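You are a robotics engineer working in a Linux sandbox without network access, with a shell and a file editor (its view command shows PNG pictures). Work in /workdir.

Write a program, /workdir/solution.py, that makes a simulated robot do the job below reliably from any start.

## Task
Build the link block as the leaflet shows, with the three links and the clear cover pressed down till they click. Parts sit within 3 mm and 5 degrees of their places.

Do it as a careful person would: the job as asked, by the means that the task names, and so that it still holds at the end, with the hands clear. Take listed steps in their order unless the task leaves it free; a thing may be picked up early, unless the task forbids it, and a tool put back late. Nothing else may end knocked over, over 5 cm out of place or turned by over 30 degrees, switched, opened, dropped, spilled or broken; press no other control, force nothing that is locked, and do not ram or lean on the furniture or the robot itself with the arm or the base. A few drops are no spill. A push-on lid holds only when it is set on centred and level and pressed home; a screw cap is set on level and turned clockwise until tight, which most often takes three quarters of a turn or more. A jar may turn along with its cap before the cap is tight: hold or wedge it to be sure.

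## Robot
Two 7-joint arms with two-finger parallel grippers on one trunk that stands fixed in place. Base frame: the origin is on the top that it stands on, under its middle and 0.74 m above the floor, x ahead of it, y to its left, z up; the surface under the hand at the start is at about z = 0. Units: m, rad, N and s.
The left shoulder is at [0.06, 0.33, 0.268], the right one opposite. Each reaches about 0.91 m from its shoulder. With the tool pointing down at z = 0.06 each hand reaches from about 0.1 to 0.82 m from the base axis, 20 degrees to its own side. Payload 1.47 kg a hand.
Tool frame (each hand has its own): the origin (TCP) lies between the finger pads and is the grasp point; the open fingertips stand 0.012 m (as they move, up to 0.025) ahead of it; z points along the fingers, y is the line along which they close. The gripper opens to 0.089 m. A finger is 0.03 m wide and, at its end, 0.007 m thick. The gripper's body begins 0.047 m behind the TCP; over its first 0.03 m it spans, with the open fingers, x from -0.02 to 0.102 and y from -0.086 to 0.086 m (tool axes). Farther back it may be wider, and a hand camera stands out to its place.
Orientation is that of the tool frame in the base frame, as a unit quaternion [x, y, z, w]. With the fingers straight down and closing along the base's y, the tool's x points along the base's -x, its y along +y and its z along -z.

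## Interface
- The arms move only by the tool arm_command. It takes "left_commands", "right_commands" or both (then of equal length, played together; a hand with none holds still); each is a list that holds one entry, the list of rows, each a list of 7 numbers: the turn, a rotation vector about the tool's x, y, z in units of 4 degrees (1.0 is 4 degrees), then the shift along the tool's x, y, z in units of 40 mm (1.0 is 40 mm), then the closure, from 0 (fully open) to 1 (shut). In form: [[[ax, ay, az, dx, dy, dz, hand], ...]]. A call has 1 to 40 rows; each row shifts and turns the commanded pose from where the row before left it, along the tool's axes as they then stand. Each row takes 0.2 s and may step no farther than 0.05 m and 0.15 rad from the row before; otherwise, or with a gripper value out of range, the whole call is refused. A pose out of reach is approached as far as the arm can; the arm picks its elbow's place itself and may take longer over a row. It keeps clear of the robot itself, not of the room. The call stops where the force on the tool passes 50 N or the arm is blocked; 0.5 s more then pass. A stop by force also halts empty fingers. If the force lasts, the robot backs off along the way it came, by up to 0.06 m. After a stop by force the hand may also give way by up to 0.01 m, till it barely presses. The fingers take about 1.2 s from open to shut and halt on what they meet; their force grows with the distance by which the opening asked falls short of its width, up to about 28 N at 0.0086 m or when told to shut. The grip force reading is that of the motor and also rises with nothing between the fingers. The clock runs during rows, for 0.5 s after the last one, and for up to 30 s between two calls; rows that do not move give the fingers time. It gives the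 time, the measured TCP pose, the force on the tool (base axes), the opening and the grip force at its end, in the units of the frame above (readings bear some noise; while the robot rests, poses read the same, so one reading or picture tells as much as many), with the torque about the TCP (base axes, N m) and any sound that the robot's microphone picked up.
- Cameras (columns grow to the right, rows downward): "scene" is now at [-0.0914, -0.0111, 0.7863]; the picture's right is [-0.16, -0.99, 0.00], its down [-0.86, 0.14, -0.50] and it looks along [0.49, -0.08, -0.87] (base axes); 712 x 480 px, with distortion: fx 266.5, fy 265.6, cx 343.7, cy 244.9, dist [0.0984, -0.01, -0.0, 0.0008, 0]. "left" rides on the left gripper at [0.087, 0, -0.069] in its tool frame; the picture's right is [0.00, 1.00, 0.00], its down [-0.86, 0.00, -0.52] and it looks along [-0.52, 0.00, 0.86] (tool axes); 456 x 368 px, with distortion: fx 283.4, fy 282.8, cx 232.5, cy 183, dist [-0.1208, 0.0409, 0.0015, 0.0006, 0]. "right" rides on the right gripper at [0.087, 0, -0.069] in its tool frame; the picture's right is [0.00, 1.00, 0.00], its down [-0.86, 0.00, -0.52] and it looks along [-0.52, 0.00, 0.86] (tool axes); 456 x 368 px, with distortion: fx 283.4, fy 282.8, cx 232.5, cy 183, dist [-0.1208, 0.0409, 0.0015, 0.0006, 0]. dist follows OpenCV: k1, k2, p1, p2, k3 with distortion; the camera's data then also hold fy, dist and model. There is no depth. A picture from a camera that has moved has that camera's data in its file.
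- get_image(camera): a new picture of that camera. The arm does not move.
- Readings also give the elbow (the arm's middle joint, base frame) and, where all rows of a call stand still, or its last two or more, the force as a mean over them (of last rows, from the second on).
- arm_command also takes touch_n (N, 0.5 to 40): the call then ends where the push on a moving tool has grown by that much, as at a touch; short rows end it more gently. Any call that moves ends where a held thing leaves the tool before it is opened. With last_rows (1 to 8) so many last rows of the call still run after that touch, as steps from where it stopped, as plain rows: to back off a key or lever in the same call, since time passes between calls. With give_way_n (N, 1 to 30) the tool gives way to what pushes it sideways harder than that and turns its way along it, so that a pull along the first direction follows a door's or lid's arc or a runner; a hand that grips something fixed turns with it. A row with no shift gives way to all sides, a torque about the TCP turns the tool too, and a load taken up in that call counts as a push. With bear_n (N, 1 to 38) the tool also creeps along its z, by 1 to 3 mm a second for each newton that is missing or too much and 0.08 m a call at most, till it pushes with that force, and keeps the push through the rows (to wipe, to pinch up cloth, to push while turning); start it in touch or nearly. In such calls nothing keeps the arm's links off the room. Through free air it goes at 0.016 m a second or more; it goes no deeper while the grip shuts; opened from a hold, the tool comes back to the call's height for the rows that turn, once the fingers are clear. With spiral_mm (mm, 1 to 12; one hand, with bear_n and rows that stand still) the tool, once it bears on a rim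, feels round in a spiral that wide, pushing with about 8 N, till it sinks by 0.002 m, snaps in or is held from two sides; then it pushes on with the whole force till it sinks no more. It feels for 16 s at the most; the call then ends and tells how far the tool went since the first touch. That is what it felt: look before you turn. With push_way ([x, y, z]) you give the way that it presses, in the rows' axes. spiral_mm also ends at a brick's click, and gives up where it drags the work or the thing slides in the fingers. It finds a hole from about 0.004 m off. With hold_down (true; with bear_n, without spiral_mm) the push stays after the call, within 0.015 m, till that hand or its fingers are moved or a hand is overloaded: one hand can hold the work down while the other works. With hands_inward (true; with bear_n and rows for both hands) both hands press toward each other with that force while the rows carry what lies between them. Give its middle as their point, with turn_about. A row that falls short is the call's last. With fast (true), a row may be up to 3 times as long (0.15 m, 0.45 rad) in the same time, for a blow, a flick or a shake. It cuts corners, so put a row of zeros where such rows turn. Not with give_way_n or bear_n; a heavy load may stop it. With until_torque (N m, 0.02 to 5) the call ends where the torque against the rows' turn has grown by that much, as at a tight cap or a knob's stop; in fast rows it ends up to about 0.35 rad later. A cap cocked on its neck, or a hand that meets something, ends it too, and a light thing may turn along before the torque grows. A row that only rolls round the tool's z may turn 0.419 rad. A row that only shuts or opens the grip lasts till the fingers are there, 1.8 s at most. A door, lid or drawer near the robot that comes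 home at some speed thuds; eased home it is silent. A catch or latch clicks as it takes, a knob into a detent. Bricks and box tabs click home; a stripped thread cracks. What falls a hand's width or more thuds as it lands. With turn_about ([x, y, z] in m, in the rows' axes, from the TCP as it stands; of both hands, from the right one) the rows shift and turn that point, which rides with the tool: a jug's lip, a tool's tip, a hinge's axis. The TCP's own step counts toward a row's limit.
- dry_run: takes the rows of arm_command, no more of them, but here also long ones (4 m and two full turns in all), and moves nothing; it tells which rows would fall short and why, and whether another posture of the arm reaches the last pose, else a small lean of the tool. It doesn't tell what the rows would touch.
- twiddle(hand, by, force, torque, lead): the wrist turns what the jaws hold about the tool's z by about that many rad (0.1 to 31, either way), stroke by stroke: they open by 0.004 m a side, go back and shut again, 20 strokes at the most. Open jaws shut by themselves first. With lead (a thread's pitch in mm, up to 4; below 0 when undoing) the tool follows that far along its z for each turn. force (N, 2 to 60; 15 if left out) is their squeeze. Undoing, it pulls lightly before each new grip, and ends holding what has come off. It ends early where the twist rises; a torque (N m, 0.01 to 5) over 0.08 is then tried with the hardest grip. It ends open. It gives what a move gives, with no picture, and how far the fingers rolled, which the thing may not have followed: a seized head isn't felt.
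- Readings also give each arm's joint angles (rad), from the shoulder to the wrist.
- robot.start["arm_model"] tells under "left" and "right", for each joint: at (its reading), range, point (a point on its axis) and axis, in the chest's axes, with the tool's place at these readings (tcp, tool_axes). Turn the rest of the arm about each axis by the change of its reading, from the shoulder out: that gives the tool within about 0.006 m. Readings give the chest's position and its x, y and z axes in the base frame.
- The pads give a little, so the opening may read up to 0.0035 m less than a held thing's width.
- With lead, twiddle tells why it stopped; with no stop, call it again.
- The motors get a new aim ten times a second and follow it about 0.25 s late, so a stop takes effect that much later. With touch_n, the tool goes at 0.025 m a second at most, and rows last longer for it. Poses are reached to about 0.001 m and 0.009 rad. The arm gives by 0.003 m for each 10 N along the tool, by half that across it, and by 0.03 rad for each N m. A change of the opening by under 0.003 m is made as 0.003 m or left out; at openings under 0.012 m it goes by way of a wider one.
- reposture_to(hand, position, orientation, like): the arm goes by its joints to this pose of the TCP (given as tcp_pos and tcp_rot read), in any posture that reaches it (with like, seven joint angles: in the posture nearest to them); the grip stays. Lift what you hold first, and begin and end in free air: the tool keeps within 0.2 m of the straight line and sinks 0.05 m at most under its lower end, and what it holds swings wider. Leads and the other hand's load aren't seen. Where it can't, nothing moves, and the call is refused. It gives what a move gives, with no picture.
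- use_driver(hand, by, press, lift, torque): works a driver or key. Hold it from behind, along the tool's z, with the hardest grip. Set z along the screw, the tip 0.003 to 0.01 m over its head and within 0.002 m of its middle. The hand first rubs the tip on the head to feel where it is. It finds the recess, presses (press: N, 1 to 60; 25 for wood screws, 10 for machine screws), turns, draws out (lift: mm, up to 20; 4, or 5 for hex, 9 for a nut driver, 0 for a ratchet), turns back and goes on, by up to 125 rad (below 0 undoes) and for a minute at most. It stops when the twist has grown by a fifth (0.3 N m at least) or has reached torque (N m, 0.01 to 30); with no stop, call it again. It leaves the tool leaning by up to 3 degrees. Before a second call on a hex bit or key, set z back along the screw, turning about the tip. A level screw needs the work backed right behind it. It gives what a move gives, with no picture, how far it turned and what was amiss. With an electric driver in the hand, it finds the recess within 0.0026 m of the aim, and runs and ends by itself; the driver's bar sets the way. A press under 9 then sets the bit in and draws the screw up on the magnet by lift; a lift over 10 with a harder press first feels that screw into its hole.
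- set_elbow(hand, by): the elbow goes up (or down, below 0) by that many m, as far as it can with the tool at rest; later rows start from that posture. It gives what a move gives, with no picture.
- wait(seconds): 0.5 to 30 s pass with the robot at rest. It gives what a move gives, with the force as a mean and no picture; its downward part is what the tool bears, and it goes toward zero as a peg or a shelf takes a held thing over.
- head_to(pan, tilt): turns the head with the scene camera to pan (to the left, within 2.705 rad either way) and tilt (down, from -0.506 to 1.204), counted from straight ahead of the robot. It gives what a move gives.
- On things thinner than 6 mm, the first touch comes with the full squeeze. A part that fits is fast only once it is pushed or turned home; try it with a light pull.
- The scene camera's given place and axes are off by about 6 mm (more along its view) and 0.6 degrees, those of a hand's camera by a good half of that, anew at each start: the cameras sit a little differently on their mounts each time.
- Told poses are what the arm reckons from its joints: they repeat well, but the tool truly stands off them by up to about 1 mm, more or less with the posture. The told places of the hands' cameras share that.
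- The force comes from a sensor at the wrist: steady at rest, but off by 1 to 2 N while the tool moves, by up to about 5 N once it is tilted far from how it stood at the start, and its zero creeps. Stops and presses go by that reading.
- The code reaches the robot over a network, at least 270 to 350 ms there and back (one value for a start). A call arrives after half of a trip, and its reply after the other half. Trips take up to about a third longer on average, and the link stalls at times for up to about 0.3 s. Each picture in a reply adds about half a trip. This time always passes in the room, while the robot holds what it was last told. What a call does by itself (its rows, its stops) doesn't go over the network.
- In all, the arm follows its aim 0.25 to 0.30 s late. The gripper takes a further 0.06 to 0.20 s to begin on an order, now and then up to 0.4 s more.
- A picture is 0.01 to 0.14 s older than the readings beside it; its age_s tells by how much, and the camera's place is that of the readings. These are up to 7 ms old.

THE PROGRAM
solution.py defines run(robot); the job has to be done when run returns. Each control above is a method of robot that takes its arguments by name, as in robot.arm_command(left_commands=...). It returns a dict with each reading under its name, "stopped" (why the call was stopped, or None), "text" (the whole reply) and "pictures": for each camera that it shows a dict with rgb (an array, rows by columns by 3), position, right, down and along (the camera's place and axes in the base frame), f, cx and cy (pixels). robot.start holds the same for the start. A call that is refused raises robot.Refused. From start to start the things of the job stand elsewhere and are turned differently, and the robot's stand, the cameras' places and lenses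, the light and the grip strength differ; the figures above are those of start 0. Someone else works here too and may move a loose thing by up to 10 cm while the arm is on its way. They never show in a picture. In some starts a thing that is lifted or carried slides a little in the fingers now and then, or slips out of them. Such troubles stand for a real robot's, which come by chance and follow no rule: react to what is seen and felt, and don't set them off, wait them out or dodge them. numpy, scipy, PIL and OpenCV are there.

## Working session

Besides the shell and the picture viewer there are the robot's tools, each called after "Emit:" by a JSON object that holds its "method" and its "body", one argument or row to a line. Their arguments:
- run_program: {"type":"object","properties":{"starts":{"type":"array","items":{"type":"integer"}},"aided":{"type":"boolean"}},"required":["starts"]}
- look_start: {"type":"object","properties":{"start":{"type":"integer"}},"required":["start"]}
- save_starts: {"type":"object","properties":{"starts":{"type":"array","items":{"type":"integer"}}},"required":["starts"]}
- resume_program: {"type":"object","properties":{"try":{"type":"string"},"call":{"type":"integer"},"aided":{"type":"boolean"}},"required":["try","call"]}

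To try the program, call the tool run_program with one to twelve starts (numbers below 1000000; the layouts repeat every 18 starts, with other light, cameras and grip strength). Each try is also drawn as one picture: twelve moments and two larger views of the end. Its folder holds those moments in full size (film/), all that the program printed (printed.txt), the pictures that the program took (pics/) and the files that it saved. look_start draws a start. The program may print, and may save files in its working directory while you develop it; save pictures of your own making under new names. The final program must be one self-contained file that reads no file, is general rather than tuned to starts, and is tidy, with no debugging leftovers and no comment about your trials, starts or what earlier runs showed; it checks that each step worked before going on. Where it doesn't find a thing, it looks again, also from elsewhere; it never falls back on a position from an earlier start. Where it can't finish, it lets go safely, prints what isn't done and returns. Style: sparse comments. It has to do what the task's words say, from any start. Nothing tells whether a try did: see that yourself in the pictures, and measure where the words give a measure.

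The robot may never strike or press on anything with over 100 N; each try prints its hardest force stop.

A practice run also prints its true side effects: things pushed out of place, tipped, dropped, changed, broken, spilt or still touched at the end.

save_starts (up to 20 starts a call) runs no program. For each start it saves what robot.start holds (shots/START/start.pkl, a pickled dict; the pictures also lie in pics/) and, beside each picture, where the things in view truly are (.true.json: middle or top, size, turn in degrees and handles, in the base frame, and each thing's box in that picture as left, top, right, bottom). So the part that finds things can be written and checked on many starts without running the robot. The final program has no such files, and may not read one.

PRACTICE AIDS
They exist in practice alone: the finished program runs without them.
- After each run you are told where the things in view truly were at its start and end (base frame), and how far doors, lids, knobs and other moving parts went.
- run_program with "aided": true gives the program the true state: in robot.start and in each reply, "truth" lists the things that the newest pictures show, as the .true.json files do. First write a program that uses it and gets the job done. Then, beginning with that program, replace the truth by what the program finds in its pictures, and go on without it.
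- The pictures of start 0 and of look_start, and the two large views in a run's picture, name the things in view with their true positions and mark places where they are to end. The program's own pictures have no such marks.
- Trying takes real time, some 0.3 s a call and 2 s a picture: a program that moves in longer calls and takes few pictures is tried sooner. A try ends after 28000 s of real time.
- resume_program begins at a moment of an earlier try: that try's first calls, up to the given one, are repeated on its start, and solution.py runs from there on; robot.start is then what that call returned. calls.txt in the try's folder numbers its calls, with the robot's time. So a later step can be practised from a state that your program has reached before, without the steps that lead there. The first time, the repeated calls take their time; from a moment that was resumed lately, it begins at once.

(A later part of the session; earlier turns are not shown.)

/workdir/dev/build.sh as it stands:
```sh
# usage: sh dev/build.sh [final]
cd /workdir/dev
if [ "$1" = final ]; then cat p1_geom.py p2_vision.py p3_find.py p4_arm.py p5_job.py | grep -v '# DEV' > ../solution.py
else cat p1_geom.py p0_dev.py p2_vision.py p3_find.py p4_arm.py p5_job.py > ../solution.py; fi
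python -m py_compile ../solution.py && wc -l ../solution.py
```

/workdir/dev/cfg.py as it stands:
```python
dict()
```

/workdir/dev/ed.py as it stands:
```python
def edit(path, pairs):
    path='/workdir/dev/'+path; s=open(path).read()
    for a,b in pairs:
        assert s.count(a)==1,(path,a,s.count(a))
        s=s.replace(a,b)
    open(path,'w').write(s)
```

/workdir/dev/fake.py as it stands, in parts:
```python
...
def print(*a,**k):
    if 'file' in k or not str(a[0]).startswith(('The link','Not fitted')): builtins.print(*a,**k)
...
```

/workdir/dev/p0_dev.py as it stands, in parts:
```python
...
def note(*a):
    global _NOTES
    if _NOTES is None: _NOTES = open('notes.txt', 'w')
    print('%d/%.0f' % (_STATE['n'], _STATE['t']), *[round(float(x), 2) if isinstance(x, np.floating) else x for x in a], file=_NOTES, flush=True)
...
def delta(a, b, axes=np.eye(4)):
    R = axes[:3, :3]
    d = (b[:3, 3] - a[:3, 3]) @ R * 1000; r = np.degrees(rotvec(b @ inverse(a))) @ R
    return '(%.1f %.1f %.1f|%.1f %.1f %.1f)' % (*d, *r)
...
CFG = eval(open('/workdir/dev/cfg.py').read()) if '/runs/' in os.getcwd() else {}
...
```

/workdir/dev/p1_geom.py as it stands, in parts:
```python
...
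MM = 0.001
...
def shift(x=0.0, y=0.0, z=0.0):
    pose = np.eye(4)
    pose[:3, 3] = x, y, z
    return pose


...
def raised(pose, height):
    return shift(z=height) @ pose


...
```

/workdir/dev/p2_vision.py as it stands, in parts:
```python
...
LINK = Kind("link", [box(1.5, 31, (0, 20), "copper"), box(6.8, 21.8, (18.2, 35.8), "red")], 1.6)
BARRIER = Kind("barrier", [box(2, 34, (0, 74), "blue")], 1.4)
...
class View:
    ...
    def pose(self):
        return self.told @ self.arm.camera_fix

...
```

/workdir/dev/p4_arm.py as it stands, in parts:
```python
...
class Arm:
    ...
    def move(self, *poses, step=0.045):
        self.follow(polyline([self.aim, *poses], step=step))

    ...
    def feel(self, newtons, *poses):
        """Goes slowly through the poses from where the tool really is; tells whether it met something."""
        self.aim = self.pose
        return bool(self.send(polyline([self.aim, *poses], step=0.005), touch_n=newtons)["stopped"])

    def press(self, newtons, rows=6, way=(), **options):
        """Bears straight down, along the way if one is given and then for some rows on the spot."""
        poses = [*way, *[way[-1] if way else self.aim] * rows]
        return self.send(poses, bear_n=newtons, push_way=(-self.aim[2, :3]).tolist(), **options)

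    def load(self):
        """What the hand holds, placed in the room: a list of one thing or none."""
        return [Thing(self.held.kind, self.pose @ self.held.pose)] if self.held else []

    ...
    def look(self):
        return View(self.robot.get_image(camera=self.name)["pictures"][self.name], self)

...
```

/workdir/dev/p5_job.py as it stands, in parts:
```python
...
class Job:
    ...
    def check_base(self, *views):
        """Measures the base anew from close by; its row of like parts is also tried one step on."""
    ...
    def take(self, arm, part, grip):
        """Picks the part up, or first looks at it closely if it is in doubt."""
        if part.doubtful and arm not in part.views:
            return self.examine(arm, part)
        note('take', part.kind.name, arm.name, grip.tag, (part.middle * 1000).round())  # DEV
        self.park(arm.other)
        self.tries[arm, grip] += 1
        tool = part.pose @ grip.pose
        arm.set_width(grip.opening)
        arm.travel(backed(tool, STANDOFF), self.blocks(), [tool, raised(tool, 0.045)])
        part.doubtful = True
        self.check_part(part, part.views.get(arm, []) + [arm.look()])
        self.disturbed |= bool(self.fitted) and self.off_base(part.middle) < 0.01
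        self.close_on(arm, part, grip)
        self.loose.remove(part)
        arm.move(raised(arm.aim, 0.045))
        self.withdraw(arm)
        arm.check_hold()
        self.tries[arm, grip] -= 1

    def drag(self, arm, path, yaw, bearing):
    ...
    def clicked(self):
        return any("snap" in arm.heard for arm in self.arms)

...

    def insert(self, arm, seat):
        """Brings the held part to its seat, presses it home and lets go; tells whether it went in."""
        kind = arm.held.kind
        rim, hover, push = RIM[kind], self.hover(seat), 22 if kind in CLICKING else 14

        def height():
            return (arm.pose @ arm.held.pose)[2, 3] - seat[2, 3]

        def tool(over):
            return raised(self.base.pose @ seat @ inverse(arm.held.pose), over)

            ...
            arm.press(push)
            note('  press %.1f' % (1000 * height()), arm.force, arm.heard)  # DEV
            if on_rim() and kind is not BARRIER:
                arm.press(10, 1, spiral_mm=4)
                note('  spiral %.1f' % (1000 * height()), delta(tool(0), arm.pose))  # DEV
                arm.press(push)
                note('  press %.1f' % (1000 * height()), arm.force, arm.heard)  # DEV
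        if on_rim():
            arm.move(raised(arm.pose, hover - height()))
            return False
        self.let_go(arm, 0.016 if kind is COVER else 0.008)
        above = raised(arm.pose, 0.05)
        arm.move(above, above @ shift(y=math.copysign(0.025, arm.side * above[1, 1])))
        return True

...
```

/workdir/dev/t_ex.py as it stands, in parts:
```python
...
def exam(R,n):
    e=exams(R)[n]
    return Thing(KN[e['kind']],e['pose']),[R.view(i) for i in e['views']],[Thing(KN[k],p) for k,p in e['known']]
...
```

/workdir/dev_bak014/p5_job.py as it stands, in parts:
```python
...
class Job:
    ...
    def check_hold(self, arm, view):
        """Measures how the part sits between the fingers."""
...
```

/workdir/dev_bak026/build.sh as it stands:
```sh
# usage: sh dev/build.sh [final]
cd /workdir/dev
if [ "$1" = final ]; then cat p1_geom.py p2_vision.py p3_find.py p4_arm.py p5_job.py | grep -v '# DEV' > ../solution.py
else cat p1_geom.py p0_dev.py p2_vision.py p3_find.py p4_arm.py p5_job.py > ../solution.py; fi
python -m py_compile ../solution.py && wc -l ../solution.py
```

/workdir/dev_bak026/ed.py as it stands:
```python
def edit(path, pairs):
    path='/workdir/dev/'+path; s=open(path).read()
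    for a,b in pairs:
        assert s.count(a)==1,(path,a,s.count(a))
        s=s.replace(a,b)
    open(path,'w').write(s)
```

```bash
cd /workdir && grep -vE "^\S+ +(base|above|seated|grip|part) " runs/026_start116/notes.txt | sed 's/np.float64//g' | cut -c1-210; echo; grep -vE "^\S+ +(base|above|seated|grip|part) " runs/026_start125/notes.txt | sed 's/np.float64//g' | cut -c1-210 | tail -32
```

```text
30/73 calibrated right [-0.5  2.  -3.1] [-0.1, 0.2, -0.39] 3 0.82
37/94 calibrated left [ 3.7  2.6 -0.5] [-0.0, 0.27, -0.01] 3 0.77
37/94 label -2.55
37/94 survey [('t', (1.5), [439.0, 7.0, 25.0], 0), ('t', (1.45), [372.0, 8.0, 25.0], 0), ('t', (1.43), [262.0, 150.0, 29.0], 0), ('t', (1.42), [316.0, 224.0, 29.0], 0), ('t', (1.41), [441.0, 206.0, 25.0], 0), (
37/94 take terminal left T16- [316. 224.  29.]
50/149   touch -0.7 (0.1 -0.6 -0.7|-0.1 0.0 0.2) [-0.6  1.9  5.7]
54/154 take terminal left T16+ [441. 206.  25.]
66/179   touch -0.4 (-0.4 -0.6 -0.4|0.3 -0.2 0.3) [-1.7  0.9  5.6]
70/183 take terminal left T16+ [372.   8.  25.]
82/206   touch 13.3 (0.4 0.4 13.3|-0.0 -0.1 0.2) [0.7 0.9 0.7]
83/208   press 1.6 [ 1.3  1.8 -0.3] 
86/211 take terminal left T16+ [439.   7.  25.]
93/223 TROUBLE the left hand did not get where it should: stopped in row 1 (left hand): the held thing left the tool; the commanded pose is now the measured one 
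118/282 survey [('t?', (1.52), [446.0, 7.0, 25.0], 0), ('t', (1.48), [261.0, 150.0, 29.0], 0), ('t', (1.4), [260.0, 224.0, 29.0], 0), ('l?', (1.48), [462.0, 133.0, 7.0], 90), ('l?', (1.45), [370.0, 337.0, 7.0],
124/322 inspect 3
131/340   examined terminal 3 1.5 ('(-1.0 -0.5 0.0|0.0 0.0 -0.2)', [445.0, 7.0, 25.0], [0.0, 0.0, 1.0])
131/340 take terminal left T16- [445.   7.  25.]
143/366   touch 12.7 (-0.4 0.3 12.7|0.1 0.3 0.2) [-0.2 -0.2 -1.1]
144/368   press -0.1 [-3.1  7.5 14. ] 
148/373 take terminal left T16- [261. 150.  29.]
160/396   touch -0.3 (0.0 -0.4 -0.3|0.1 -0.2 0.2) [0.  0.4 0.4]
163/399 take terminal left T16-/-15 [260. 224.  29.]
177/425   touch -0.5 (0.4 0.2 -0.5|-0.3 -0.0 -0.4) [-1.   0.3  3.7]
190/456 inspect 3
190/456 take link left T14+ [385.  75.  22.]
199/478 TROUBLE the left hand did not get where it should: stopped in row 2 (left hand): the held thing left the tool; the commanded pose is now the measured one 
223/541 survey [('l?', (1.49), [369.0, 337.0, 7.0], 90), ('l?', (1.47), [462.0, 133.0, 7.0], 90), ('l?', (1.17), [380.0, 77.0, 30.0], 14), ('b', (1.59), [312.0, -448.0, 41.0], 0), ('b', (1.55), [318.0, -360.0, 
229/580 inspect 3
236/600   examined link 3 1.33 ('(-0.1 -0.7 0.0|0.0 -0.0 -1.0)', [380.0, 76.0, 30.0], [-0.01, 0.24, 0.97])
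236/600 take link left T14- [380.  76.  30.]
243/615 TROUBLE the left hand did not get where it should: stopped in row 1 (left hand): the held thing left the tool; the commanded pose is now the measured one 
268/678 survey [('l?', (1.48), [370.0, 336.0, 7.0], 90), ('l?', (1.43), [462.0, 133.0, 7.0], 90), ('l?', (1.2), [385.0, 74.0, 29.0], 13), ('b', (1.61), [318.0, -358.0, 41.0], 0), ('b', (1.58), [313.0, -448.0, 4
274/715 inspect 3
280/736   examined link 3 1.34 ('(0.6 2.0 -1.5|1.7 1.2 -0.3)', [386.0, 75.0, 28.0], [0.07, 0.23, 0.97])
280/736 take link right T14+ [386.  75.  28.]
288/755 TROUBLE the right hand did not get where it should: stopped in row 1 (right hand): the held thing left the tool; the commanded pose is now the measured one 
312/816 survey [('l?', (1.55), [355.0, 81.0, 25.0], 90), ('l?', (1.46), [462.0, 133.0, 7.0], 90), ('l?', (1.46), [370.0, 336.0, 7.0], 90), ('b', (1.69), [319.0, -358.0, 41.0], 0), ('b', (1.58), [313.0, -450.0, 
318/850 inspect 3
325/872   examined link 3 1.42 ('(-1.1 0.1 0.0|0.0 -0.0 -0.3)', [461.0, 133.0, 7.0], [-1.0, 0.0, 0.0])
331/889   examined link 3 1.42 ('(-0.6 0.4 0.0|-0.0 0.0 -0.0)', [370.0, 337.0, 7.0], [-1.0, 0.0, 0.0])
331/889 take link left S62- [370. 337.   7.]
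338/906 meeting cost 1.71 grip T14+/-15 [360.   0. 140.] [0.0, -0.7, -0.71]
344/918   offered (-0.3 0.7 -0.0|0.4 0.1 0.2) 1.3
355/939   touch 1.7 (-0.7 -0.7 1.8|0.4 -0.4 0.3) [-1.9 -3.1  1.1]
356/941   press 1.5 [-6.  -9.  21.5] snap
359/946 take link left S62+ [461. 133.   7.]
371/969 TROUBLE the fingers did not close right on the link 
394/1030 survey [('l?', (1.48), [354.0, 80.0, 25.0], 90), ('l?', (1.45), [483.0, 86.0, 7.0], 90), ('b', (1.6), [313.0, -448.0, 41.0], 0), ('b', (1.56), [318.0, -359.0, 42.0], 2), ('c?', (1.6), [463.0, -473.0, 6
400/1066 inspect 3
407/1084   examined link 3 1.48 ('(-0.3 0.5 0.0|-0.0 -0.0 -0.3)', [354.0, 81.0, 25.0], [-1.0, 0.0, 0.0])
407/1084 take link left S62- [354.  81.  25.]
414/1099 meeting cost 1.71 grip T14+/-15 [360.   0. 140.] [0.0, -0.71, -0.71]
419/1109   offered (-0.4 1.7 0.6|-1.2 0.3 0.2) 1.31
431/1132   touch 0.2 (-0.4 -1.3 0.2|-0.5 0.2 -0.1) [-1.8 -1.9  0.7]
432/1134   press -0.1 [-7.5 -9.8 23.4] snap
442/1157   examined link 3 1.4 ('(0.8 1.2 0.0|-0.0 0.0 -0.6)', [484.0, 87.0, 7.0], [-1.0, 0.0, 0.0])
442/1157 take link right S62+ [484.  87.   7.]
449/1176 meeting cost 1.58 grip T14+ [360. 150. 140.] [0.0, 0.71, -0.71]
454/1194   offered (-0.3 -1.3 -0.3|1.0 -0.2 -1.2) 1.16
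467/1225   touch 3.0 (0.4 0.3 3.0|0.1 0.2 0.2) [-0.7  0.7  0.3]
468/1227   press 1.6 [-4.4 12.2 23.4] snap
471/1231 take barrier right T4+ [ 313. -448.   41.]
485/1260   touch -0.1 (0.1 0.1 -0.1|-0.2 0.1 0.0) [ 0.4 -0.6  0.6]
488/1262 take barrier right T4+ [ 318. -359.   42.]
495/1280 TROUBLE the barrier has left the fingers 
518/1340 survey [('b?', (1.55), [315.0, -357.0, 48.0], 13), ('c?', (1.73), [461.0, -472.0, 61.0], 90)]
524/1374 inspect 3
530/1393   examined barrier 3 1.6 ('(-0.2 0.0 0.0|0.0 0.0 0.4)', [315.0, -357.0, 48.0], [-0.06, -0.21, 0.97])
530/1393 take barrier right T4-/-15 [ 315. -357.   48.]
542/1418   touch -0.8 (0.1 0.1 -0.8|-0.4 -0.2 0.3) [ 0.1 -0.8  1.7]
551/1439 inspect 3
558/1458   examined cover 3 1.5 ('(0.2 0.6 0.6|-0.3 -0.4 0.0)', [462.0, -472.0, 62.0], [-0.01, -1.0, -0.0])
558/1458 take cover right T27+/45 [ 462. -472.   62.]
566/1479   swing (9.8 2.1 8.3|-1.6 8.3 -0.6) 0.65
566/1479 set down right [ 367.5 -411.4  134.8] [-0.03, 0.59, -0.8]
568/1488   swing (3.5 0.3 5.9|-0.5 1.4 0.3) 0.63
568/1488 set down right [ 367.8 -414.8  137.6] [-0.04, 0.58, -0.82]
570/1493   touch 1.8
579/1512   examined cover 3 1.35 ('(1.0 0.1 0.8|-0.1 0.1 0.1)', [368.0, -408.0, 71.0], [-0.0, -0.0, 1.0])
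579/1512 take cover right T27- [ 368. -408.   71.]
591/1539   touch 1.8 (0.2 0.1 1.8|-0.2 0.1 0.1) [ 0.1 -0.7 -0.7]
592/1541   press 0.6 [-7.9 -5.7 18.7] snap

271/603 take barrier right T4-/-15 [ 247. -431.   41.]
278/615 TROUBLE the barrier has left the fingers 
302/671 survey [('b?', (1.77), [254.0, -458.0, 20.0], 90), ('c?', (1.54), [398.0, -531.0, 61.0], 90)]
308/702 inspect 3
314/715   examined barrier 3 1.7 ('(0.1 0.5 0.0|0.0 0.0 0.2)', [254.0, -457.0, 20.0], [-1.0, 0.0, 0.0])
314/715 take barrier right S68+/15 [ 254. -457.   20.]
321/732 meeting cost 1.91 grip T4- [360.   0. 140.] [0.0, 0.61, -0.79]
326/742   offered (0.3 -0.1 0.7|1.2 0.2 -0.2) 1.42
340/769   touch 19.0 (1.2 -0.8 19.0|0.2 -0.4 0.1) [-0.9 -0.6  0.4]
341/771    bears -46 [-0.4 -0.2  5.3] 0.0 [25.4  1.1]
342/773    bears -32 [0.6 0.1 3.7] -0.1 [27.6  1.4]
343/777    bears -41 [-1.  -0.6  3.5] -0.3 [24.6  1.6]
344/779    bears -28 [ 0.3 -0.3  3.5] -0.2 [25.8  1.5]
345/781    bears -48 [0.  0.2 4.2] -0.4 [25.8  2. ]
346/784    bears -37 [0.1 0.5 3.1] -0.3 [25.8  2.5]
348/788   press 6.7 [-1.4  7.8 13.4] 
359/815 inspect 3
365/831   examined cover 3 1.34 ('(-0.4 0.3 -1.0|0.1 -0.2 0.2)', [397.0, -530.0, 61.0], [0.0, 1.0, 0.0])
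365/831 take cover right B2-/-35 [ 397. -530.   61.]
373/854 set down right [ 318.8 -573.1   66.8] [0.58, 0.57, -0.58]
375/858   touch -1.2
384/880   examined cover 3 1.26 ('(1.0 0.1 0.7|-0.0 0.1 -0.0)', [301.0, -476.0, 62.0], [0.0, 1.0, -0.0])
384/880 take cover right T27+/-55 [ 301. -476.   62.]
392/899   swing (0.5 -0.2 2.5|-0.3 -0.0 -0.3) 0.62
392/899 set down right [ 292.2 -483.7  134.8] [0.58, 0.57, -0.58]
394/904   swing (-0.5 0.1 2.6|-0.4 -1.2 0.4) 0.6
394/904 set down right [ 291.5 -482.9  136.1] [0.58, 0.56, -0.59]
396/909   touch -1.8
405/923   examined cover 3 1.41 ('(-2.0 -1.1 1.1|0.1 -0.4 -0.5)', [297.0, -477.0, 71.0], [-0.0, -0.01, 1.0])
405/923 take cover right T27+ [ 297. -477.   71.]
417/949   touch 2.5 (0.1 0.4 2.5|-0.3 0.1 0.4) [-0.9  1.2 -1.1]
418/951   press 0.8 [-12.2  -3.1  19.7] snap
```

```bash
cd /workdir && cat > /tmp/h.py <<'EOF'
import glob,pickle,collections
c=collections.Counter()
for f in sorted(glob.glob('runs/02[156]_*/replies.pkl')):
    with open(f,'rb') as h:
        while True:
            try: n,kw,r=pickle.load(h)
            except Exception: break
            if isinstance(r,dict) and (r.get('heard') or 'heard' in r.get('text','')):
                c[n, tuple(k for k in kw if k in('bear_n','touch_n','spiral_mm')), str(r.get('heard'))]+=1
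for k,v in c.items(): print(k,v)
EOF
python /tmp/h.py
```

```text
('arm_command', ('bear_n',), 'snap') 57
('arm_command', (), 'thud') 3
('arm_command', ('touch_n',), 'snap') 6
```

```bash
cd /workdir && sed -n '195,199p;239,243p;284,288p;366,371p;491,495p' runs/026_start116/log.txt | cut -c1-300
```

```text
195 get_image {'camera': 'left'}  
196 arm_command {'left_commands': '1 rows sum [0.0, 0.0, 0.03, 0.02, 0.0, 0.62] c=0.66'} t=472.6 [385.1  74.8  84.8] q[0.79, 0.06, -0.13, 2.43, 0.01, 0.65, -2.48] w=30.4 F[-0.2 -0.4 -0.1] 
197 arm_command {'left_commands': '8 rows sum [0.06, -0.03, 0.07, 0.01, 0.01, 0.88] c=0.66', 'touch_n': 7} t=475.1 [383.7  75.   49.2] q[0.78, 0.14, -0.11, 2.46, 0.04, 0.54, -2.51] w=30.4 F[-0.2 -0.4 -0.2] 
198 arm_command {'left_commands': '1 rows sum [0.0, 0.0, 0.0, 0.0, 0.0, 0.0] c=1.00'} t=476.7 [383.7  75.3  49.4] q[0.78, 0.14, -0.11, 2.46, 0.04, 0.54, -2.51] w=14.0 F[-0.4  0.4 -0.4] 
199 arm_command {'left_commands': '2 rows sum [0.0, 0.0, 0.0, 0.0, -0.0, -1.12] c=1.00'} t=478.2 [384.2  75.4  94.9] q[0.78, 0.03, -0.11, 2.44, 0.01, 0.68, -2.49] w=0.0 F[-0.2 -0.4 -0.4] stopped in row 2 (left hand): the held thing left the tool; the commanded pose is now the measured one
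239 get_image {'camera': 'left'}  
240 arm_command {'left_commands': '1 rows sum [-0.15, 0.2, 0.08, -0.02, -0.01, 0.63] c=0.66'} t=609.2 [395.3  75.8  90.4] q[0.96, 0.19, -0.39, 2.23, 0.26, 0.94, 0.39] w=30.0 F[-0.4 -0.6 -0.6] 
241 arm_command {'left_commands': '8 rows sum [0.01, -0.01, 0.02, -0.01, -0.04, 0.88] c=0.66', 'touch_n': 7} t=611.6 [386.4  77.9  55.8] q[1.02, 0.25, -0.43, 2.28, 0.33, 0.85, 0.34] w=30.0 F[-0.3 -0.4 -0.4] 
242 arm_command {'left_commands': '1 rows sum [0.0, 0.0, 0.0, 0.0, 0.0, 0.0] c=1.00'} t=613.3 [386.2  77.4  56.2] q[1.02, 0.25, -0.43, 2.28, 0.34, 0.85, 0.34] w=14.0 F[-0.4 -1.2 -0.2] 
243 arm_command {'left_commands': '1 rows sum [0.0, 0.0, 0.0, -0.26, 0.03, -1.09] c=1.00'} t=614.6 [386.1  78.  100.8] q[1.02, 0.14, -0.44, 2.25, 0.25, 0.96, 0.41] w=0.0 F[-0.7 -0.5 -0.4] stopped in row 1 (left hand): the held thing left the tool; the commanded pose is now the measured one
284 arm_command {'right_commands': '1 rows sum [-0.26, 0.11, -0.04, -0.01, -0.03, 0.61] c=0.66'} t=748.8 [401.8  70.5  89.3] q[0.23, 0.52, 0.62, 1.88, -0.08, 0.94, -2.31] w=30.0 F[-0.2 -0.8  0.4] 
285 arm_command {'right_commands': '8 rows sum [0.01, 0.04, 0.06, 0.01, -0.01, 0.88] c=0.66', 'touch_n': 7} t=751.2 [391.8  72.5  55. ] q[0.25, 0.57, 0.6, 1.91, -0.1, 0.86, -2.29] w=30.0 F[ 0.3 -1.1  0.6] 
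286 arm_command {'right_commands': '1 rows sum [0.0, 0.0, 0.0, 0.0, 0.0, 0.0] c=1.00'} t=752.9 [392.   72.3  55.2] q[0.25, 0.57, 0.6, 1.91, -0.1, 0.86, -2.29] w=14.0 F[ 0.4 -1.7  0.5] 
287 arm_command {'right_commands': '2 rows sum [0.0, 0.0, 0.0, 0.27, 0.1, -1.09] c=1.00'} t=754.2 [391.7  72.3 100.3] q[0.22, 0.49, 0.65, 1.89, -0.06, 0.96, -2.3] w=14.0 F[-0.1 -0.7  0.4] 
288 arm_command {'right_commands': '39 rows sum [-0.51, 0.44, 75.79, -0.82, 0.47, -0.5] c=1.00'} t=755.3 [391.5  72.2 107.1] q[0.21, 0.48, 0.65, 1.89, -0.05, 0.97, -2.3] w=0.0 F[ 0.2 -0.8  0.6] stopped in row 1 (right hand): the held thing left the tool; the commanded pose is now the measured one
366 arm_command {'left_commands': '1 rows sum [0.1, -0.02, 0.0, -0.01, 0.04, -0.03] c=0.12'} t=959.3 [452.2 132.2  57.6] q[0.61, 0.18, -0.13, 2.39, 0.01, 0.55, -2.6] w=78.0 F[-0.6 -0.2 -0.6] 
367 arm_command {'left_commands': '8 rows sum [0.07, -0.02, 0.0, 0.01, 0.0, 0.88] c=0.12', 'touch_n': 7} t=961.8 [453.1 132.3  22.9] q[0.59, 0.27, -0.11, 2.4, 0.04, 0.43, -2.62] w=78.0 F[-1.4  0.1  0.5] 
368 arm_command {'left_commands': '1 rows sum [0.0, 0.0, 0.0, 0.0, 0.0, 0.0] c=1.00'} t=964.3 [455.5 129.8  28.9] q[0.59, 0.26, -0.11, 2.4, 0.04, 0.44, -2.62] w=0.0 F[-0.9 -1.4  9.6] 
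369 arm_command {'left_commands': '1 rows sum [0.0, 0.0, 0.0, 0.0, 0.0, 0.0] c=0.12'} t=967.2 [455.6 129.3  29.3] q[0.59, 0.26, -0.11, 2.4, 0.04, 0.44, -2.61] w=78.0 F[-0.7 -0.2 -0.7] 
370 arm_command {'left_commands': '1 rows sum [0.0, 0.0, 0.0, 0.0, 0.0, -1.0] c=0.12'} t=968.3 [451.1 132.4  62.7] q[0.59, 0.16, -0.11, 2.39, 0.01, 0.55, -2.59] w=78.0 F[-0.6 -0.3 -0.7] 
371 arm_command {'left_commands': '1 rows sum [0.15, -0.19, -0.0, -0.06, -0.06, -0.15] c=0.12'} t=969.3 [453.2 130.8  69.3] q[0.58, 0.14, -0.11, 2.4, 0.0, 0.55, -2.59] w=78.0 F[-1.   0.  -0.9] 
491 get_image {'camera': 'right'}  
492 arm_command {'right_commands': '1 rows sum [0.0, 0.03, 0.66, 0.01, -0.01, 0.63] c=0.77'} t=1275.1 [ 317.9 -357.   127.8] q[0.83, -0.96, -0.92, 2.83, -0.83, 1.19, -2.46] w=19.9 F[-0.1 -0.6  0.1] 
493 arm_command {'right_commands': '7 rows sum [0.01, 0.0, 0.03, 0.01, 0.01, 0.85] c=0.77', 'touch_n': 7} t=1277.4 [ 317.2 -357.7   94.1] q[0.84, -0.88, -1.03, 2.88, -0.92, 1.06, -2.44] w=19.9 F[ 0.4 -0.3  0.7] 
494 arm_command {'right_commands': '1 rows sum [0.0, 0.0, 0.0, 0.0, 0.0, 0.0] c=1.00'} t=1279.0 [ 317.2 -357.7   94.2] q[0.84, -0.89, -1.03, 2.88, -0.92, 1.06, -2.45] w=4.3 F[ 0.7 -1.2  0.6] 
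495 arm_command {'right_commands': '1 rows sum [0.0, 0.0, 0.0, -0.01, -0.04, -1.12] c=1.00'} t=1280.1 [ 317.4 -357.7  139.5] q[0.82, -0.98, -0.88, 2.82, -0.8, 1.22, -2.48] w=0.0 F[ 0.5 -0.4  0.2] 
```

```bash
cd /workdir && cat > /tmp/e.py <<'EOF'
import sys; sys.path.insert(0,'dev')
from ed import edit
edit('p5_job.py',[("""    def insert(self, arm, seat):
""","""    def feel_for_click(self, arm, push):
        \"\"\"Presses the link down at other places along its forks, first the way that it pushes back.\"\"\"
        along = self.base.pose[:3, 1] * math.copysign(MM, arm.force @ self.base.pose[:3, 1])
        above = raised(arm.pose, 0.004)
        for offset in (3.5, -3, 6.5, -6, 1):
            if not self.clicked():
                arm.move(raised(arm.pose, 0.004), shift(*offset * along) @ above)
                arm.press(push, 8)
                arm.check_hold()
                note('  again', offset, delta(above, arm.pose, self.base.pose), arm.force, arm.heard)  # DEV

    def insert(self, arm, seat):
"""),
("""            arm.move(raised(arm.pose, hover - height()))
            return False
""","""            arm.move(raised(arm.pose, hover - height()))
            return False
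        if kind is LINK:
            self.feel_for_click(arm, push)
"""),
("""        arm.check_hold()
        self.check_base(arm.look())
        if kind in (LINK, BARRIER)""","""        if kind is LINK and CFG.get('link_err'): arm.held.pose = arm.held.pose @ shift(y=CFG['link_err'].pop(0) * MM)  # DEV
        arm.check_hold()
        self.check_base(arm.look())
        if kind in (LINK, BARRIER)""")])
EOF
python /tmp/e.py; echo "dict(link_err=[3.5,-3.5,5.5])" > dev/cfg.py; sh dev/build.sh
```

```text
2033 ../solution.py
```

Emit:
{"method": "run_program", "body": {
  "starts": [907,910]
}}

```text
start 907: the program ran to its end; ended at 759 s after 334 calls; force stops 0; side effects: none; picture: runs/027_start907/film.png
truly, at the start (base frame, m): link block base middle [0.35, -0.004, 0.014], turned 20.0 degrees; large fork terminal middle [0.219, 0.174, 0.025], turned 137.0 degrees; large fork terminal middle [0.262, 0.25, 0.029], turned 21.0 degrees; large fork terminal middle [0.238, 0.108, 0.025], turned 178.0 degrees; large fork terminal middle [0.375, 0.108, 0.025], turned -48.0 degrees; large fork terminal middle [0.424, 0.389, 0.025], turned -57.0 degrees; large fork terminal middle [0.316, 0.175, 0.029], turned -132.0 degrees; blue barrier middle [0.286, -0.297, 0.041], turned -91.0 degrees; blue barrier middle [0.285, -0.387, 0.041], turned -91.0 degrees; copper link middle [0.386, 0.325, 0.022], turned -90.0 degrees; copper link middle [0.461, 0.147, 0.007], turned -5.0 degrees; copper link middle [0.206, 0.236, 0.007], turned 11.0 degrees; clear cover middle [0.405, -0.223, 0.062], turned -108.0 degrees; link block leaflet middle [0.619, -0.087, 0.133], turned -89.0 degrees; black parts board middle [0.33, 0.25, 0.009], turned -90.0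 degrees
truly, at the end (base frame, m): link block base middle [0.35, -0.004, 0.014], turned 20.0 degrees; large fork terminal middle [0.358, -0.025, 0.037], turned 110.0 degrees; large fork terminal middle [0.407, -0.007, 0.037], turned -70.0 degrees; large fork terminal middle [0.294, -0.001, 0.037], turned -70.0 degrees; large fork terminal middle [0.309, -0.042, 0.037], turned -70.0 degrees; large fork terminal middle [0.392, 0.034, 0.037], turned -70.0 degrees; large fork terminal middle [0.343, 0.017, 0.037], turned -70.0 degrees; blue barrier middle [0.326, -0.013, 0.049], turned -160.0 degrees; blue barrier middle [0.375, 0.005, 0.049], turned -160.0 degrees; copper link middle [0.302, -0.022, 0.066], turned -160.0 degrees; copper link middle [0.35, -0.004, 0.066], turned -160.0 degrees; copper link middle [0.399, 0.014, 0.066], turned 20.0 degrees; clear cover middle [0.35, -0.004, 0.061], turned 20.0 degrees; duster middle [0.321, -0.584, 0.017], its own corners [[0.385, -0.653, 0.001], [0.421, -0.577, 0.009], [0.231, -0.539, 0.001], [0.26, -0.676, 0.001]], 27% lying open; black parts board middle [0.337, -0.343, 0.009], turned -91.0 degrees; black parts board middle [0.329, 0.25, 0.009], turned -90.0 degrees
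The link block is built.

start 910: the program ran to its end; ended at 990 s after 425 calls; force stops 0; side effects: none; picture: runs/027_start910/film.png
truly, at the start (base frame, m): link block base middle [0.347, 0.018, 0.014], turned -49.0 degrees; large fork terminal middle [0.437, 0.159, 0.025], turned 2.0 degrees; large fork terminal middle [0.218, 0.263, 0.025], turned 35.0 degrees; large fork terminal middle [0.316, 0.3, 0.029], turned 109.0 degrees; large fork terminal middle [0.316, 0.225, 0.029], turned -132.0 degrees; blue barrier middle [0.315, -0.213, 0.041], turned -101.0 degrees; blue barrier middle [0.298, -0.302, 0.041], turned -101.0 degrees; copper link middle [0.419, 0.452, 0.007], turned 88.0 degrees; copper link middle [0.254, 0.166, 0.018], turned -95.0 degrees; copper link middle [0.386, 0.225, 0.022], turned -90.0 degrees; clear cover middle [0.442, -0.314, 0.062], turned 143.0 degrees; link block leaflet middle [0.612, 0.024, 0.133], turned -87.0 degrees; black parts board middle [0.33, 0.3, 0.009], turned -90.0 degrees; black parts board middle [0.357, -0.268, 0.009], turned -101.0 degrees
truly, at the end (base frame, m): link block base middle [0.35, 0.021, 0.014], turned -50.0 degrees; large fork terminal middle [0.299, 0.046, 0.037], turned -140.0 degrees; large fork terminal middle [0.366, 0.035, 0.037], turned 40.0 degrees; large fork terminal middle [0.366, -0.033, 0.037], turned 39.0 degrees; large fork terminal middle [0.333, 0.007, 0.037], turned -140.0 degrees; large fork terminal middle [0.4, -0.005, 0.037], turned 39.0 degrees; large fork terminal middle [0.333, 0.075, 0.037], turned -141.0 degrees; blue barrier middle [0.333, 0.041, 0.049], turned 130.0 degrees; blue barrier middle [0.366, 0.0, 0.049], turned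 130.0 degrees; copper link middle [0.383, -0.019, 0.066], turned -51.0 degrees; copper link middle [0.35, 0.021, 0.066], turned -50.0 degrees; copper link middle [0.316, 0.06, 0.066], turned -51.0 degrees; clear cover middle [0.35, 0.021, 0.061], turned -50.0 degrees; duster middle [0.321, -0.534, 0.016], its own corners [[0.385, -0.604, 0.001], [0.421, -0.527, 0.009], [0.233, -0.489, 0.001], [0.259, -0.626, 0.001]], 28% lying open; black parts board middle [0.328, 0.301, 0.009], turned -90.0 degrees; black parts board middle [0.356, -0.268, 0.009], turned -100.0 degrees
link: the left hand did not get where it should: stopped in row 1 (left hand): the held thing left the tool; the commanded pose is now the measured one
link: the fingers did not close right on the link
The link block is built.
```

```bash
cd /workdir; for s in 907 910; do sed -n '/take link/,/take barrier/p' runs/027_start$s/notes.txt | grep -vE "^\S+ +(above|seated|part) " | sed 's/np.float64//g' | cut -c1-170; echo; done
```

```text
143/338 take link left T14- [385. 325.  22.]
151/358   grip w 14.1 (-0.1 -0.1 -0.4|-0.3 0.1 0.3) [-0.8  0.   0.3]
154/362   base (-1.5 1.6 0.0|0.0 0.0 -0.5) 0.68
157/368   touch -0.2 (1.1 -1.2 -0.2|0.0 0.1 -0.0) [-1.9  0.5  6.9]
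158/370   press -0.3 [-4.6  4.4 20.1] 
161/375   again 3.5 (-0.2 5.4 -3.9|-0.1 -0.1 0.0) [-5.4  4.6 22.3] snap
170/391   examined link 3 1.45 ('(-0.0 0.4 0.0|0.0 0.0 -0.3)', [460.0, 148.0, 7.0], [-1.0, 0.0, 0.0])
170/391 take link left S62+ [460. 148.   7.]
176/410   grip w 62.1 (0.1 0.1 -1.0|-0.1 -0.1 0.1) [-0.4  0.   0.4]
177/411 meeting cost 1.53 grip T14+ [360. 150. 140.] [0.0, -0.71, -0.71]
182/425   offered (-0.0 -0.1 -2.5|1.9 -0.0 -0.7) 1.17
185/432   grip w 14.1 (0.0 -0.2 -0.7|0.2 -0.3 0.1) [-0.1  1.   0.4]
191/442   base (1.8 -1.4 0.0|0.0 0.0 0.5) 0.55
194/449   touch 2.1 (0.2 0.3 2.1|-0.0 0.1 -0.1) [ 0.  -0.4  0.6]
195/451   press 2.3 [-5.5 -6.6 22.5] 
198/456   again 3.5 (0.4 -4.7 -4.4|0.2 -0.0 0.2) [-5.3 -3.6 21.6] 
201/460   again -3 (-0.5 3.9 -4.2|-0.2 0.0 -0.3) [-5.4 -9.2 23.6] snap
206/469 REFUSED [-0.24, -0.54, -0.41, 2.23, -0.22, 1.41, 1.0] [0.31, -1.37, 0.35, 3.09, 0.35, 1.42, -2.82]
207/469 REFUSED [-0.24, -0.54, -0.41, 2.23, -0.22, 1.41, 1.0] [0.24, -1.34, 0.28, 2.92, 0.27, 1.56, -2.84]
215/486   examined link 3 1.47 ('(0.7 0.2 0.0|0.0 -0.0 -1.6)', [205.0, 237.0, 7.0], [-1.0, 0.0, 0.0])
215/486 take link left S44+/-30 [205. 237.   7.]
221/500   grip w 44.0 (0.1 1.3 0.3|-0.2 0.2 0.2) [-0.2 -1.   0.5]
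222/501 meeting cost 1.89 grip T14+ [ 360. -150.  200.] [0.0, -0.87, -0.5]
228/510   offered (0.8 0.7 -2.9|0.2 -0.3 0.7) 1.37
231/517   grip w 14.1 (0.2 -0.3 0.2|0.0 -0.0 0.1) [-0.3  0.7  0.6]
236/528   base (0.1 -0.7 0.0|0.0 0.0 -0.0) 0.59
239/536   touch 3.1 (0.5 0.4 3.1|0.1 -0.1 -0.1) [-0.3  0.   1. ]
240/538   press 2.6 [-6.1 -6.1 22. ] 
243/543   again 3.5 (-1.2 -5.3 -3.9|-0.2 0.4 0.2) [-8.8 -5.5 21.7] snap
246/547 take barrier right T4+ [ 289. -298.   41.]

137/313 take link left T14- [386. 224.  22.]
143/327   grip w 14.0 (0.6 -0.3 0.4|0.1 0.1 0.1) [-0.3  1.2  0.5]
146/330   base (-0.2 0.1 0.0|0.0 0.0 0.0) 0.63
149/336   touch 3.7 (0.3 -0.1 3.7|-0.4 0.3 -0.2) [-0.9  0.5  1.2]
150/338   press 3.3 [-5.7  4.6 21.7] 
153/342   again 3.5 (0.7 -5.9 -3.9|0.0 0.4 -0.0) [-5.4  5.2 21.9] 
156/347   again -3 (-1.6 2.6 -4.1|-0.4 0.3 -0.9) [-16.7   1.5  20.2] snap
159/352 take link left T14- [254. 165.  18.]
165/361   grip w 14.0 (-0.3 -0.7 0.6|0.0 0.1 0.0) [-0.5  0.8  0.6]
169/366   base (3.2 1.8 0.0|0.0 0.0 -1.2) 0.59
172/373   touch 0.3 (0.1 -0.3 0.3|-0.2 0.0 0.2) [-1.1  1.3  1.2]
173/375   press 0.0 [-6.3  7.1 21.4] 
176/380   again 3.5 (0.1 -4.9 -3.9|0.1 0.1 0.1) [-5.   8.7 22.5] 
179/384   again -3 (-0.1 6.3 -3.8|-0.0 0.3 -0.2) [-9.7  4.7 21.8] snap
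188/407   examined link 3 1.42 ('(0.0 -0.4 0.0|-0.0 0.0 -0.1)', [419.0, 451.0, 7.0], [-1.0, 0.0, 0.0])
188/407 take link left S44- [419. 451.   7.]
194/422   grip w 43.9 (-0.2 -0.3 -0.0|0.0 0.1 -0.2) [-0.3  0.6  0.6]
195/423 meeting cost 2.89 grip T14+ [360. 150. 140.] [0.0, -0.71, -0.71]
196/424 TROUBLE the left hand did not get where it should: stopped in row 1 (left hand): the held thing left the tool; the commanded pose is now the measured one 
221/486   base (-0.2 0.7 0.0|0.0 0.0 -0.1) 0.67
221/486 survey [('l?', (1.45), [421.0, 461.0, 7.0], 90), ('b', (1.66), [297.0, -301.0, 41.0], 0), ('b', (1.63), [315.0, -213.0, 41.0], 0), ('c?', (1.61), [441.0, -314.0, 
228/523 inspect 3
228/523   base (0.2 -0.1 0.0|0.0 0.0 0.2) 0.64
234/542   examined link 3 1.43 ('(-0.5 0.0 0.0|0.0 -0.0 0.5)', [420.0, 461.0, 7.0], [-1.0, 0.0, 0.0])
234/542 take link left S62- [420. 461.   7.]
240/558   grip w 0.0 (-0.6 0.4 -1.4|0.1 -0.3 0.0) [-2.9  0.2  6.9]
242/562 TROUBLE the fingers did not close right on the link 
266/606   base (-0.0 0.3 0.0|0.0 0.0 -0.0) 0.68
266/606 survey [('l?', (1.49), [369.0, 507.0, 7.0], 90), ('b', (1.62), [298.0, -302.0, 42.0], 3), ('b', (1.61), [315.0, -212.0, 41.0], 0), ('c?', (1.63), [441.0, -313.0, 
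273/643 inspect 3
273/643   base (0.2 -0.4 0.0|0.0 0.0 0.1) 0.63
279/662   examined link 3 1.45 ('(-0.1 -0.9 0.0|0.0 -0.0 -0.0)', [369.0, 506.0, 7.0], [-1.0, 0.0, 0.0])
279/662 take link left S62+ [369. 506.   7.]
285/678   grip w 61.9 (0.5 -0.1 -0.4|-0.1 -0.1 0.0) [-0.2  1.2  0.7]
286/679 meeting cost 2.55 grip T14+ [ 300. -150.  200.] [0.0, -0.71, -0.71]
292/690   offered (0.6 -0.6 -2.0|1.4 0.4 0.0) 1.25
295/696   grip w 14.0 (-0.2 -0.4 -0.3|0.2 0.1 -0.1) [-1.3  0.3 -0.3]
301/707   base (-1.2 1.0 0.0|0.0 0.0 0.0) 0.7
304/713   touch 1.5 (0.4 0.9 1.5|-0.4 -0.4 -0.4) [ 0.1 -0.5  0. ]
305/715   press 1.3 [-4.4 -5.6 21.2] 
308/720   again 3.5 (-0.1 -5.7 -4.1|-0.0 -0.1 0.1) [-3.9 -4.9 22.7] 
311/724   again -3 (0.6 3.5 -4.2|-0.2 -0.3 -0.0) [-4.3 -8.4 22.4] snap
314/729 take barrier right T4+ [ 315. -212.   41.]
```

```bash
cd /workdir && sed -n '235,242p' runs/027_start910/log.txt | cut -c1-260; cat > /tmp/h.py <<'EOF'
import sys; sys.path.insert(0,'dev')
import pickle,numpy as np
for run in ('026_start116','027_start910'):
    f=open(f'runs/{run}/exam.pkl','rb')
    while True:
        try: e=pickle.load(f)
        except EOFError: break
        if e['kind']=='link': p=e['pose']; print(run,e['n'],(p[:3,3]*1000).round(), 'Y',p[:3,1].round(2),'Z',p[:3,2].round(2))
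EOF
python /tmp/h.py; python dev/rp.py 027_start910 "[230,232,234,237,275,277,279,282]" 4 0.7; sed -n '228,237p;273,282p' runs/027_start910/log.txt | grep get_image
```

```text
235 arm_command {'left_commands': '1 rows sum [0.0, 0.0, 0.0, 0.0, 0.0, 0.0] c=0.12'} t=548.6 [440.6 461.2 146.3] q[-0.87, -0.12, 0.53, 2.41, 0.08, 0.84, -0.39] w=77.5 F[-0.1  0.9  0.6] 
236 arm_command {'left_commands': '12 rows sum [-0.0, 0.0, -22.81, -0.46, -0.17, 1.6] c=0.12'} t=551.8 [419.9 453.6  82.2] q[-1.03, -0.04, 0.7, 2.55, 0.05, 0.63, 1.23] w=77.5 F[-0.3  0.9  0.4] 
237 get_image {'camera': 'left'}  
238 arm_command {'left_commands': '1 rows sum [-0.12, 0.21, -0.02, -0.02, -0.01, 0.62] c=0.12'} t=553.5 [419.7 452.8  58.1] q[-1.03, 0.03, 0.7, 2.58, -0.07, 0.52, 1.32] w=77.5 F[-0.5  0.7  0.4] 
239 arm_command {'left_commands': '7 rows sum [0.04, 0.01, -0.01, -0.0, -0.0, 0.87] c=0.12', 'touch_n': 7} t=555.8 [419.9 452.8  23.1] q[-0.98, 0.17, 0.62, 2.58, -0.28, 0.42, 1.47] w=77.5 F[-0.3  0.5  0.5] 
240 arm_command {'left_commands': '1 rows sum [0.0, 0.0, 0.0, 0.0, 0.0, 0.0] c=1.00'} t=557.8 [420.4 452.6  24.5] q[-0.99, 0.17, 0.63, 2.58, -0.26, 0.43, 1.46] w=0.0 F[-2.9  0.2  6.9] 
241 arm_command {'left_commands': '1 rows sum [0.0, 0.0, 0.0, 0.0, 0.0, 0.0] c=0.12'} t=560.4 [420.3 452.4  24.5] q[-0.99, 0.17, 0.63, 2.58, -0.25, 0.42, 1.45] w=78.5 F[-0.7  0.7  0.7] 
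242 arm_command {'left_commands': '1 rows sum [0.0, 0.0, 0.0, 0.0, 0.0, -1.0] c=0.12'} t=561.5 [420.  452.9  62.9] q[-1.02, 0.02, 0.7, 2.58, -0.04, 0.53, 1.3] w=78.5 F[-0.2  1.2  0.7] 
026_start116 236 [376.  77.  13.] Y [-0.97 -0.01  0.24] Z [0.24 0.01 0.97]
026_start116 280 [381.  75.  12.] Y [-0.98 -0.02  0.21] Z [ 0.21 -0.04  0.98]
026_start116 325 [445. 131.   7.] Y [-0.08  1.    0.  ] Z [1.   0.08 0.  ]
026_start116 331 [363. 320.   7.] Y [-0.9   0.43  0.  ] Z [0.43 0.9  0.  ]
026_start116 407 [347.  64.  25.] Y [-0.9   0.43  0.  ] Z [0.43 0.9  0.  ]
026_start116 442 [465.  85.   7.] Y [-0.08  1.    0.  ] Z [1.   0.08 0.  ]
027_start910 188 [420. 434.   7.] Y [-1.   -0.02  0.  ] Z [-0.02  1.    0.  ]
027_start910 234 [421. 444.   7.] Y [-1.   -0.01  0.  ] Z [-0.01  1.    0.  ]
027_start910 279 [369. 489.   7.] Y [-1.  0.  0.] Z [0. 1. 0.]
228 get_image {'camera': 'left'}  
230 get_image {'camera': 'left'}  
232 get_image {'camera': 'left'}  
234 get_image {'camera': 'left'}  
237 get_image {'camera': 'left'}  
273 get_image {'camera': 'left'}  
275 get_image {'camera': 'left'}  
277 get_image {'camera': 'left'}  
279 get_image {'camera': 'left'}  
282 get_image {'camera': 'left'}  
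```

```bash
cd /workdir && cat > /tmp/e.py <<'EOF'
import sys; sys.path.insert(0,'dev')
from ed import edit
edit('p5_job.py',[("""    def feel_for_click(self, arm, push):
""","""    def feel_for_click(self, arm, above, push):
"""),
("""        above = raised(arm.pose, 0.004)
        for offset in (3.5, -3, 6.5, -6, 1):
            if not self.clicked():
                arm.move(raised(arm.pose, 0.004), shift(*offset * along) @ above)
""","""        for offset in (3.2, -3.2, 6.4, -6.4, 0):
            if not self.clicked():
                arm.move(raised(arm.pose, 0.004))
                arm.feel(10, shift(*offset * along) @ above)
"""),
("""            self.feel_for_click(arm, push)
""","""            self.feel_for_click(arm, tool(height() + 0.004), push)
""")])
EOF
python /tmp/e.py; echo "dict(link_err=[-3.5,6,-6])" > dev/cfg.py; sh dev/build.sh
```

```text
2033 ../solution.py
```

Emit:
{"method": "run_program", "body": {
  "starts": [908,914]
}}

```text
start 908: the program ran to its end; ended at 758 s after 347 calls; force stops 0; side effects: none; picture: runs/028_start908/film.png
truly, at the start (base frame, m): link block base middle [0.298, -0.149, 0.014], turned -32.0 degrees; large fork terminal middle [0.262, 0.225, 0.029], turned 20.0 degrees; large fork terminal middle [0.262, 0.15, 0.029], turned 21.0 degrees; large fork terminal middle [0.372, 0.009, 0.025], turned -34.0 degrees; large fork terminal middle [0.316, 0.225, 0.029], turned -167.0 degrees; large fork terminal middle [0.44, 0.008, 0.025], turned -86.0 degrees; large fork terminal middle [0.441, 0.206, 0.025], turned 57.0 degrees; blue barrier middle [0.318, -0.359, 0.041], turned -93.0 degrees; blue barrier middle [0.313, -0.449, 0.041], turned -93.0 degrees; copper link middle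 [0.37, 0.337, 0.007], turned -116.0 degrees; copper link middle [0.462, 0.134, 0.007], turned -1.0 degrees; copper link middle [0.386, 0.075, 0.022], turned -90.0 degrees; clear cover middle [0.463, -0.472, 0.062], turned -80.0 degrees; link block leaflet middle [0.607, -0.09, 0.133], turned -95.0 degrees; black parts board middle [0.33, 0.15, 0.009], turned -90.0 degrees; black parts board middle [0.367, -0.408, 0.009], turned -93.0 degrees
truly, at the end (base frame, m): link block base middle [0.298, -0.149, 0.014], turned -33.0 degrees; large fork terminal middle [0.33, -0.196, 0.037], turned 58.0 degrees; large fork terminal middle [0.286, -0.168, 0.037], turned 57.0 degrees; large fork terminal middle [0.354, -0.159, 0.037], turned -122.0 degrees; large fork terminal middle [0.266, -0.103, 0.037], turned -122.0 degrees; large fork terminal middle [0.242, -0.14, 0.037], turned -122.0 degrees; large fork terminal middle [0.31, -0.131, 0.037], turned 56.0 degrees; blue barrier middle [0.32, -0.164, 0.049], turned -33.0 degrees; blue barrier middle [0.276, -0.135, 0.049], turned -32.0 degrees; copper link middle [0.298, -0.149, 0.066], turned 147.0 degrees; copper link middle [0.342, -0.177, 0.066], turned -33.0 degrees; copper link middle [0.254, -0.121, 0.066], turned -33.0 degrees; clear cover middle [0.298, -0.149, 0.061], turned 147.0 degrees; duster middle [0.321, -0.684, 0.017], its own corners [[0.385, -0.753, 0.001], [0.421, -0.677, 0.009], [0.231, -0.639, 0.001], [0.26, -0.776, 0.001]], 27% lying open; black parts board middle [0.367, -0.408, 0.009], turned -94.0 degrees
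The link block is built.

start 914: the program ran to its end; ended at 1133 s after 467 calls; force stops 0; side effects: none; picture: runs/028_start914/film.png
truly, at the start (base frame, m): link block base middle [0.306, -0.051, 0.014], turned -167.0 degrees; large fork terminal middle [0.262, 0.275, 0.029], turned 20.0 degrees; large fork terminal middle [0.442, 0.34, 0.025], turned -60.0 degrees; large fork terminal middle [0.219, 0.123, 0.025], turned -101.0 degrees; large fork terminal middle [0.22, 0.166, 0.025], turned -145.0 degrees; large fork terminal middle [0.341, 0.059, 0.025], turned 41.0 degrees; large fork terminal middle [0.443, 0.106, 0.025], turned 177.0 degrees; blue barrier middle [0.312, -0.35, 0.041], turned -93.0 degrees; blue barrier middle [0.308, -0.44, 0.041], turned -93.0 degrees; copper link middle [0.186, 0.384, 0.007], turned -115.0 degrees; copper link middle [0.454, 0.227, 0.007], turned 6.0 degrees; copper link middle [0.386, 0.126, 0.022], turned -90.0 degrees; clear cover middle [0.412, -0.362, 0.062], turned -78.0 degrees; black parts board middle [0.33, 0.2, 0.009], turned -90.0 degrees; link block leaflet middle [0.57, -0.026, 0.133], turned -90.0 degrees; black parts board middle [0.362, -0.399, 0.009], turned -93.0 degrees
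truly, at the end (base frame, m): link block base middle [0.306, -0.051, 0.014], turned -167.0 degrees; large fork terminal middle [0.25, -0.042, 0.037], turned -77.0 degrees; large fork terminal middle [0.361, -0.061, 0.037], turned -77.0 degrees; large fork terminal middle [0.351, -0.018, 0.037], turned -77.0 degrees; large fork terminal middle [0.301, -0.03, 0.037], turned -77.0 degrees; large fork terminal middle [0.311, -0.072, 0.037], turned 103.0 degrees; large fork terminal middle [0.26, -0.084, 0.037], turned -77.0 degrees; blue barrier middle [0.28, -0.058, 0.049], turned -167.0 degrees; blue barrier middle [0.331, -0.045, 0.049], turned -167.0 degrees; copper link middle [0.255, -0.063, 0.066], turned 13.0 degrees; copper link middle [0.306, -0.051, 0.066], turned -167.0 degrees; copper link middle [0.356, -0.039, 0.066], turned -167.0 degrees; clear cover middle [0.306, -0.051, 0.061], turned -167.0 degrees; duster middle [0.321, -0.634, 0.017], its own corners [[0.385, -0.703, 0.001], [0.421, -0.627, 0.009], [0.231, -0.589, 0.001], [0.26, -0.726, 0.001]], 27% lying open; black parts board middle [0.361, -0.399, 0.009], turned -93.0 degrees
terminal: the left hand did not get where it should: stopped in row 9 (left hand): the held thing left the tool; the commanded pose is now the measured one
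link: the left hand did not get where it should: stopped in row 9 (left hand): the held thing left the tool; the commanded pose is now the measured one
The link block is built.
```

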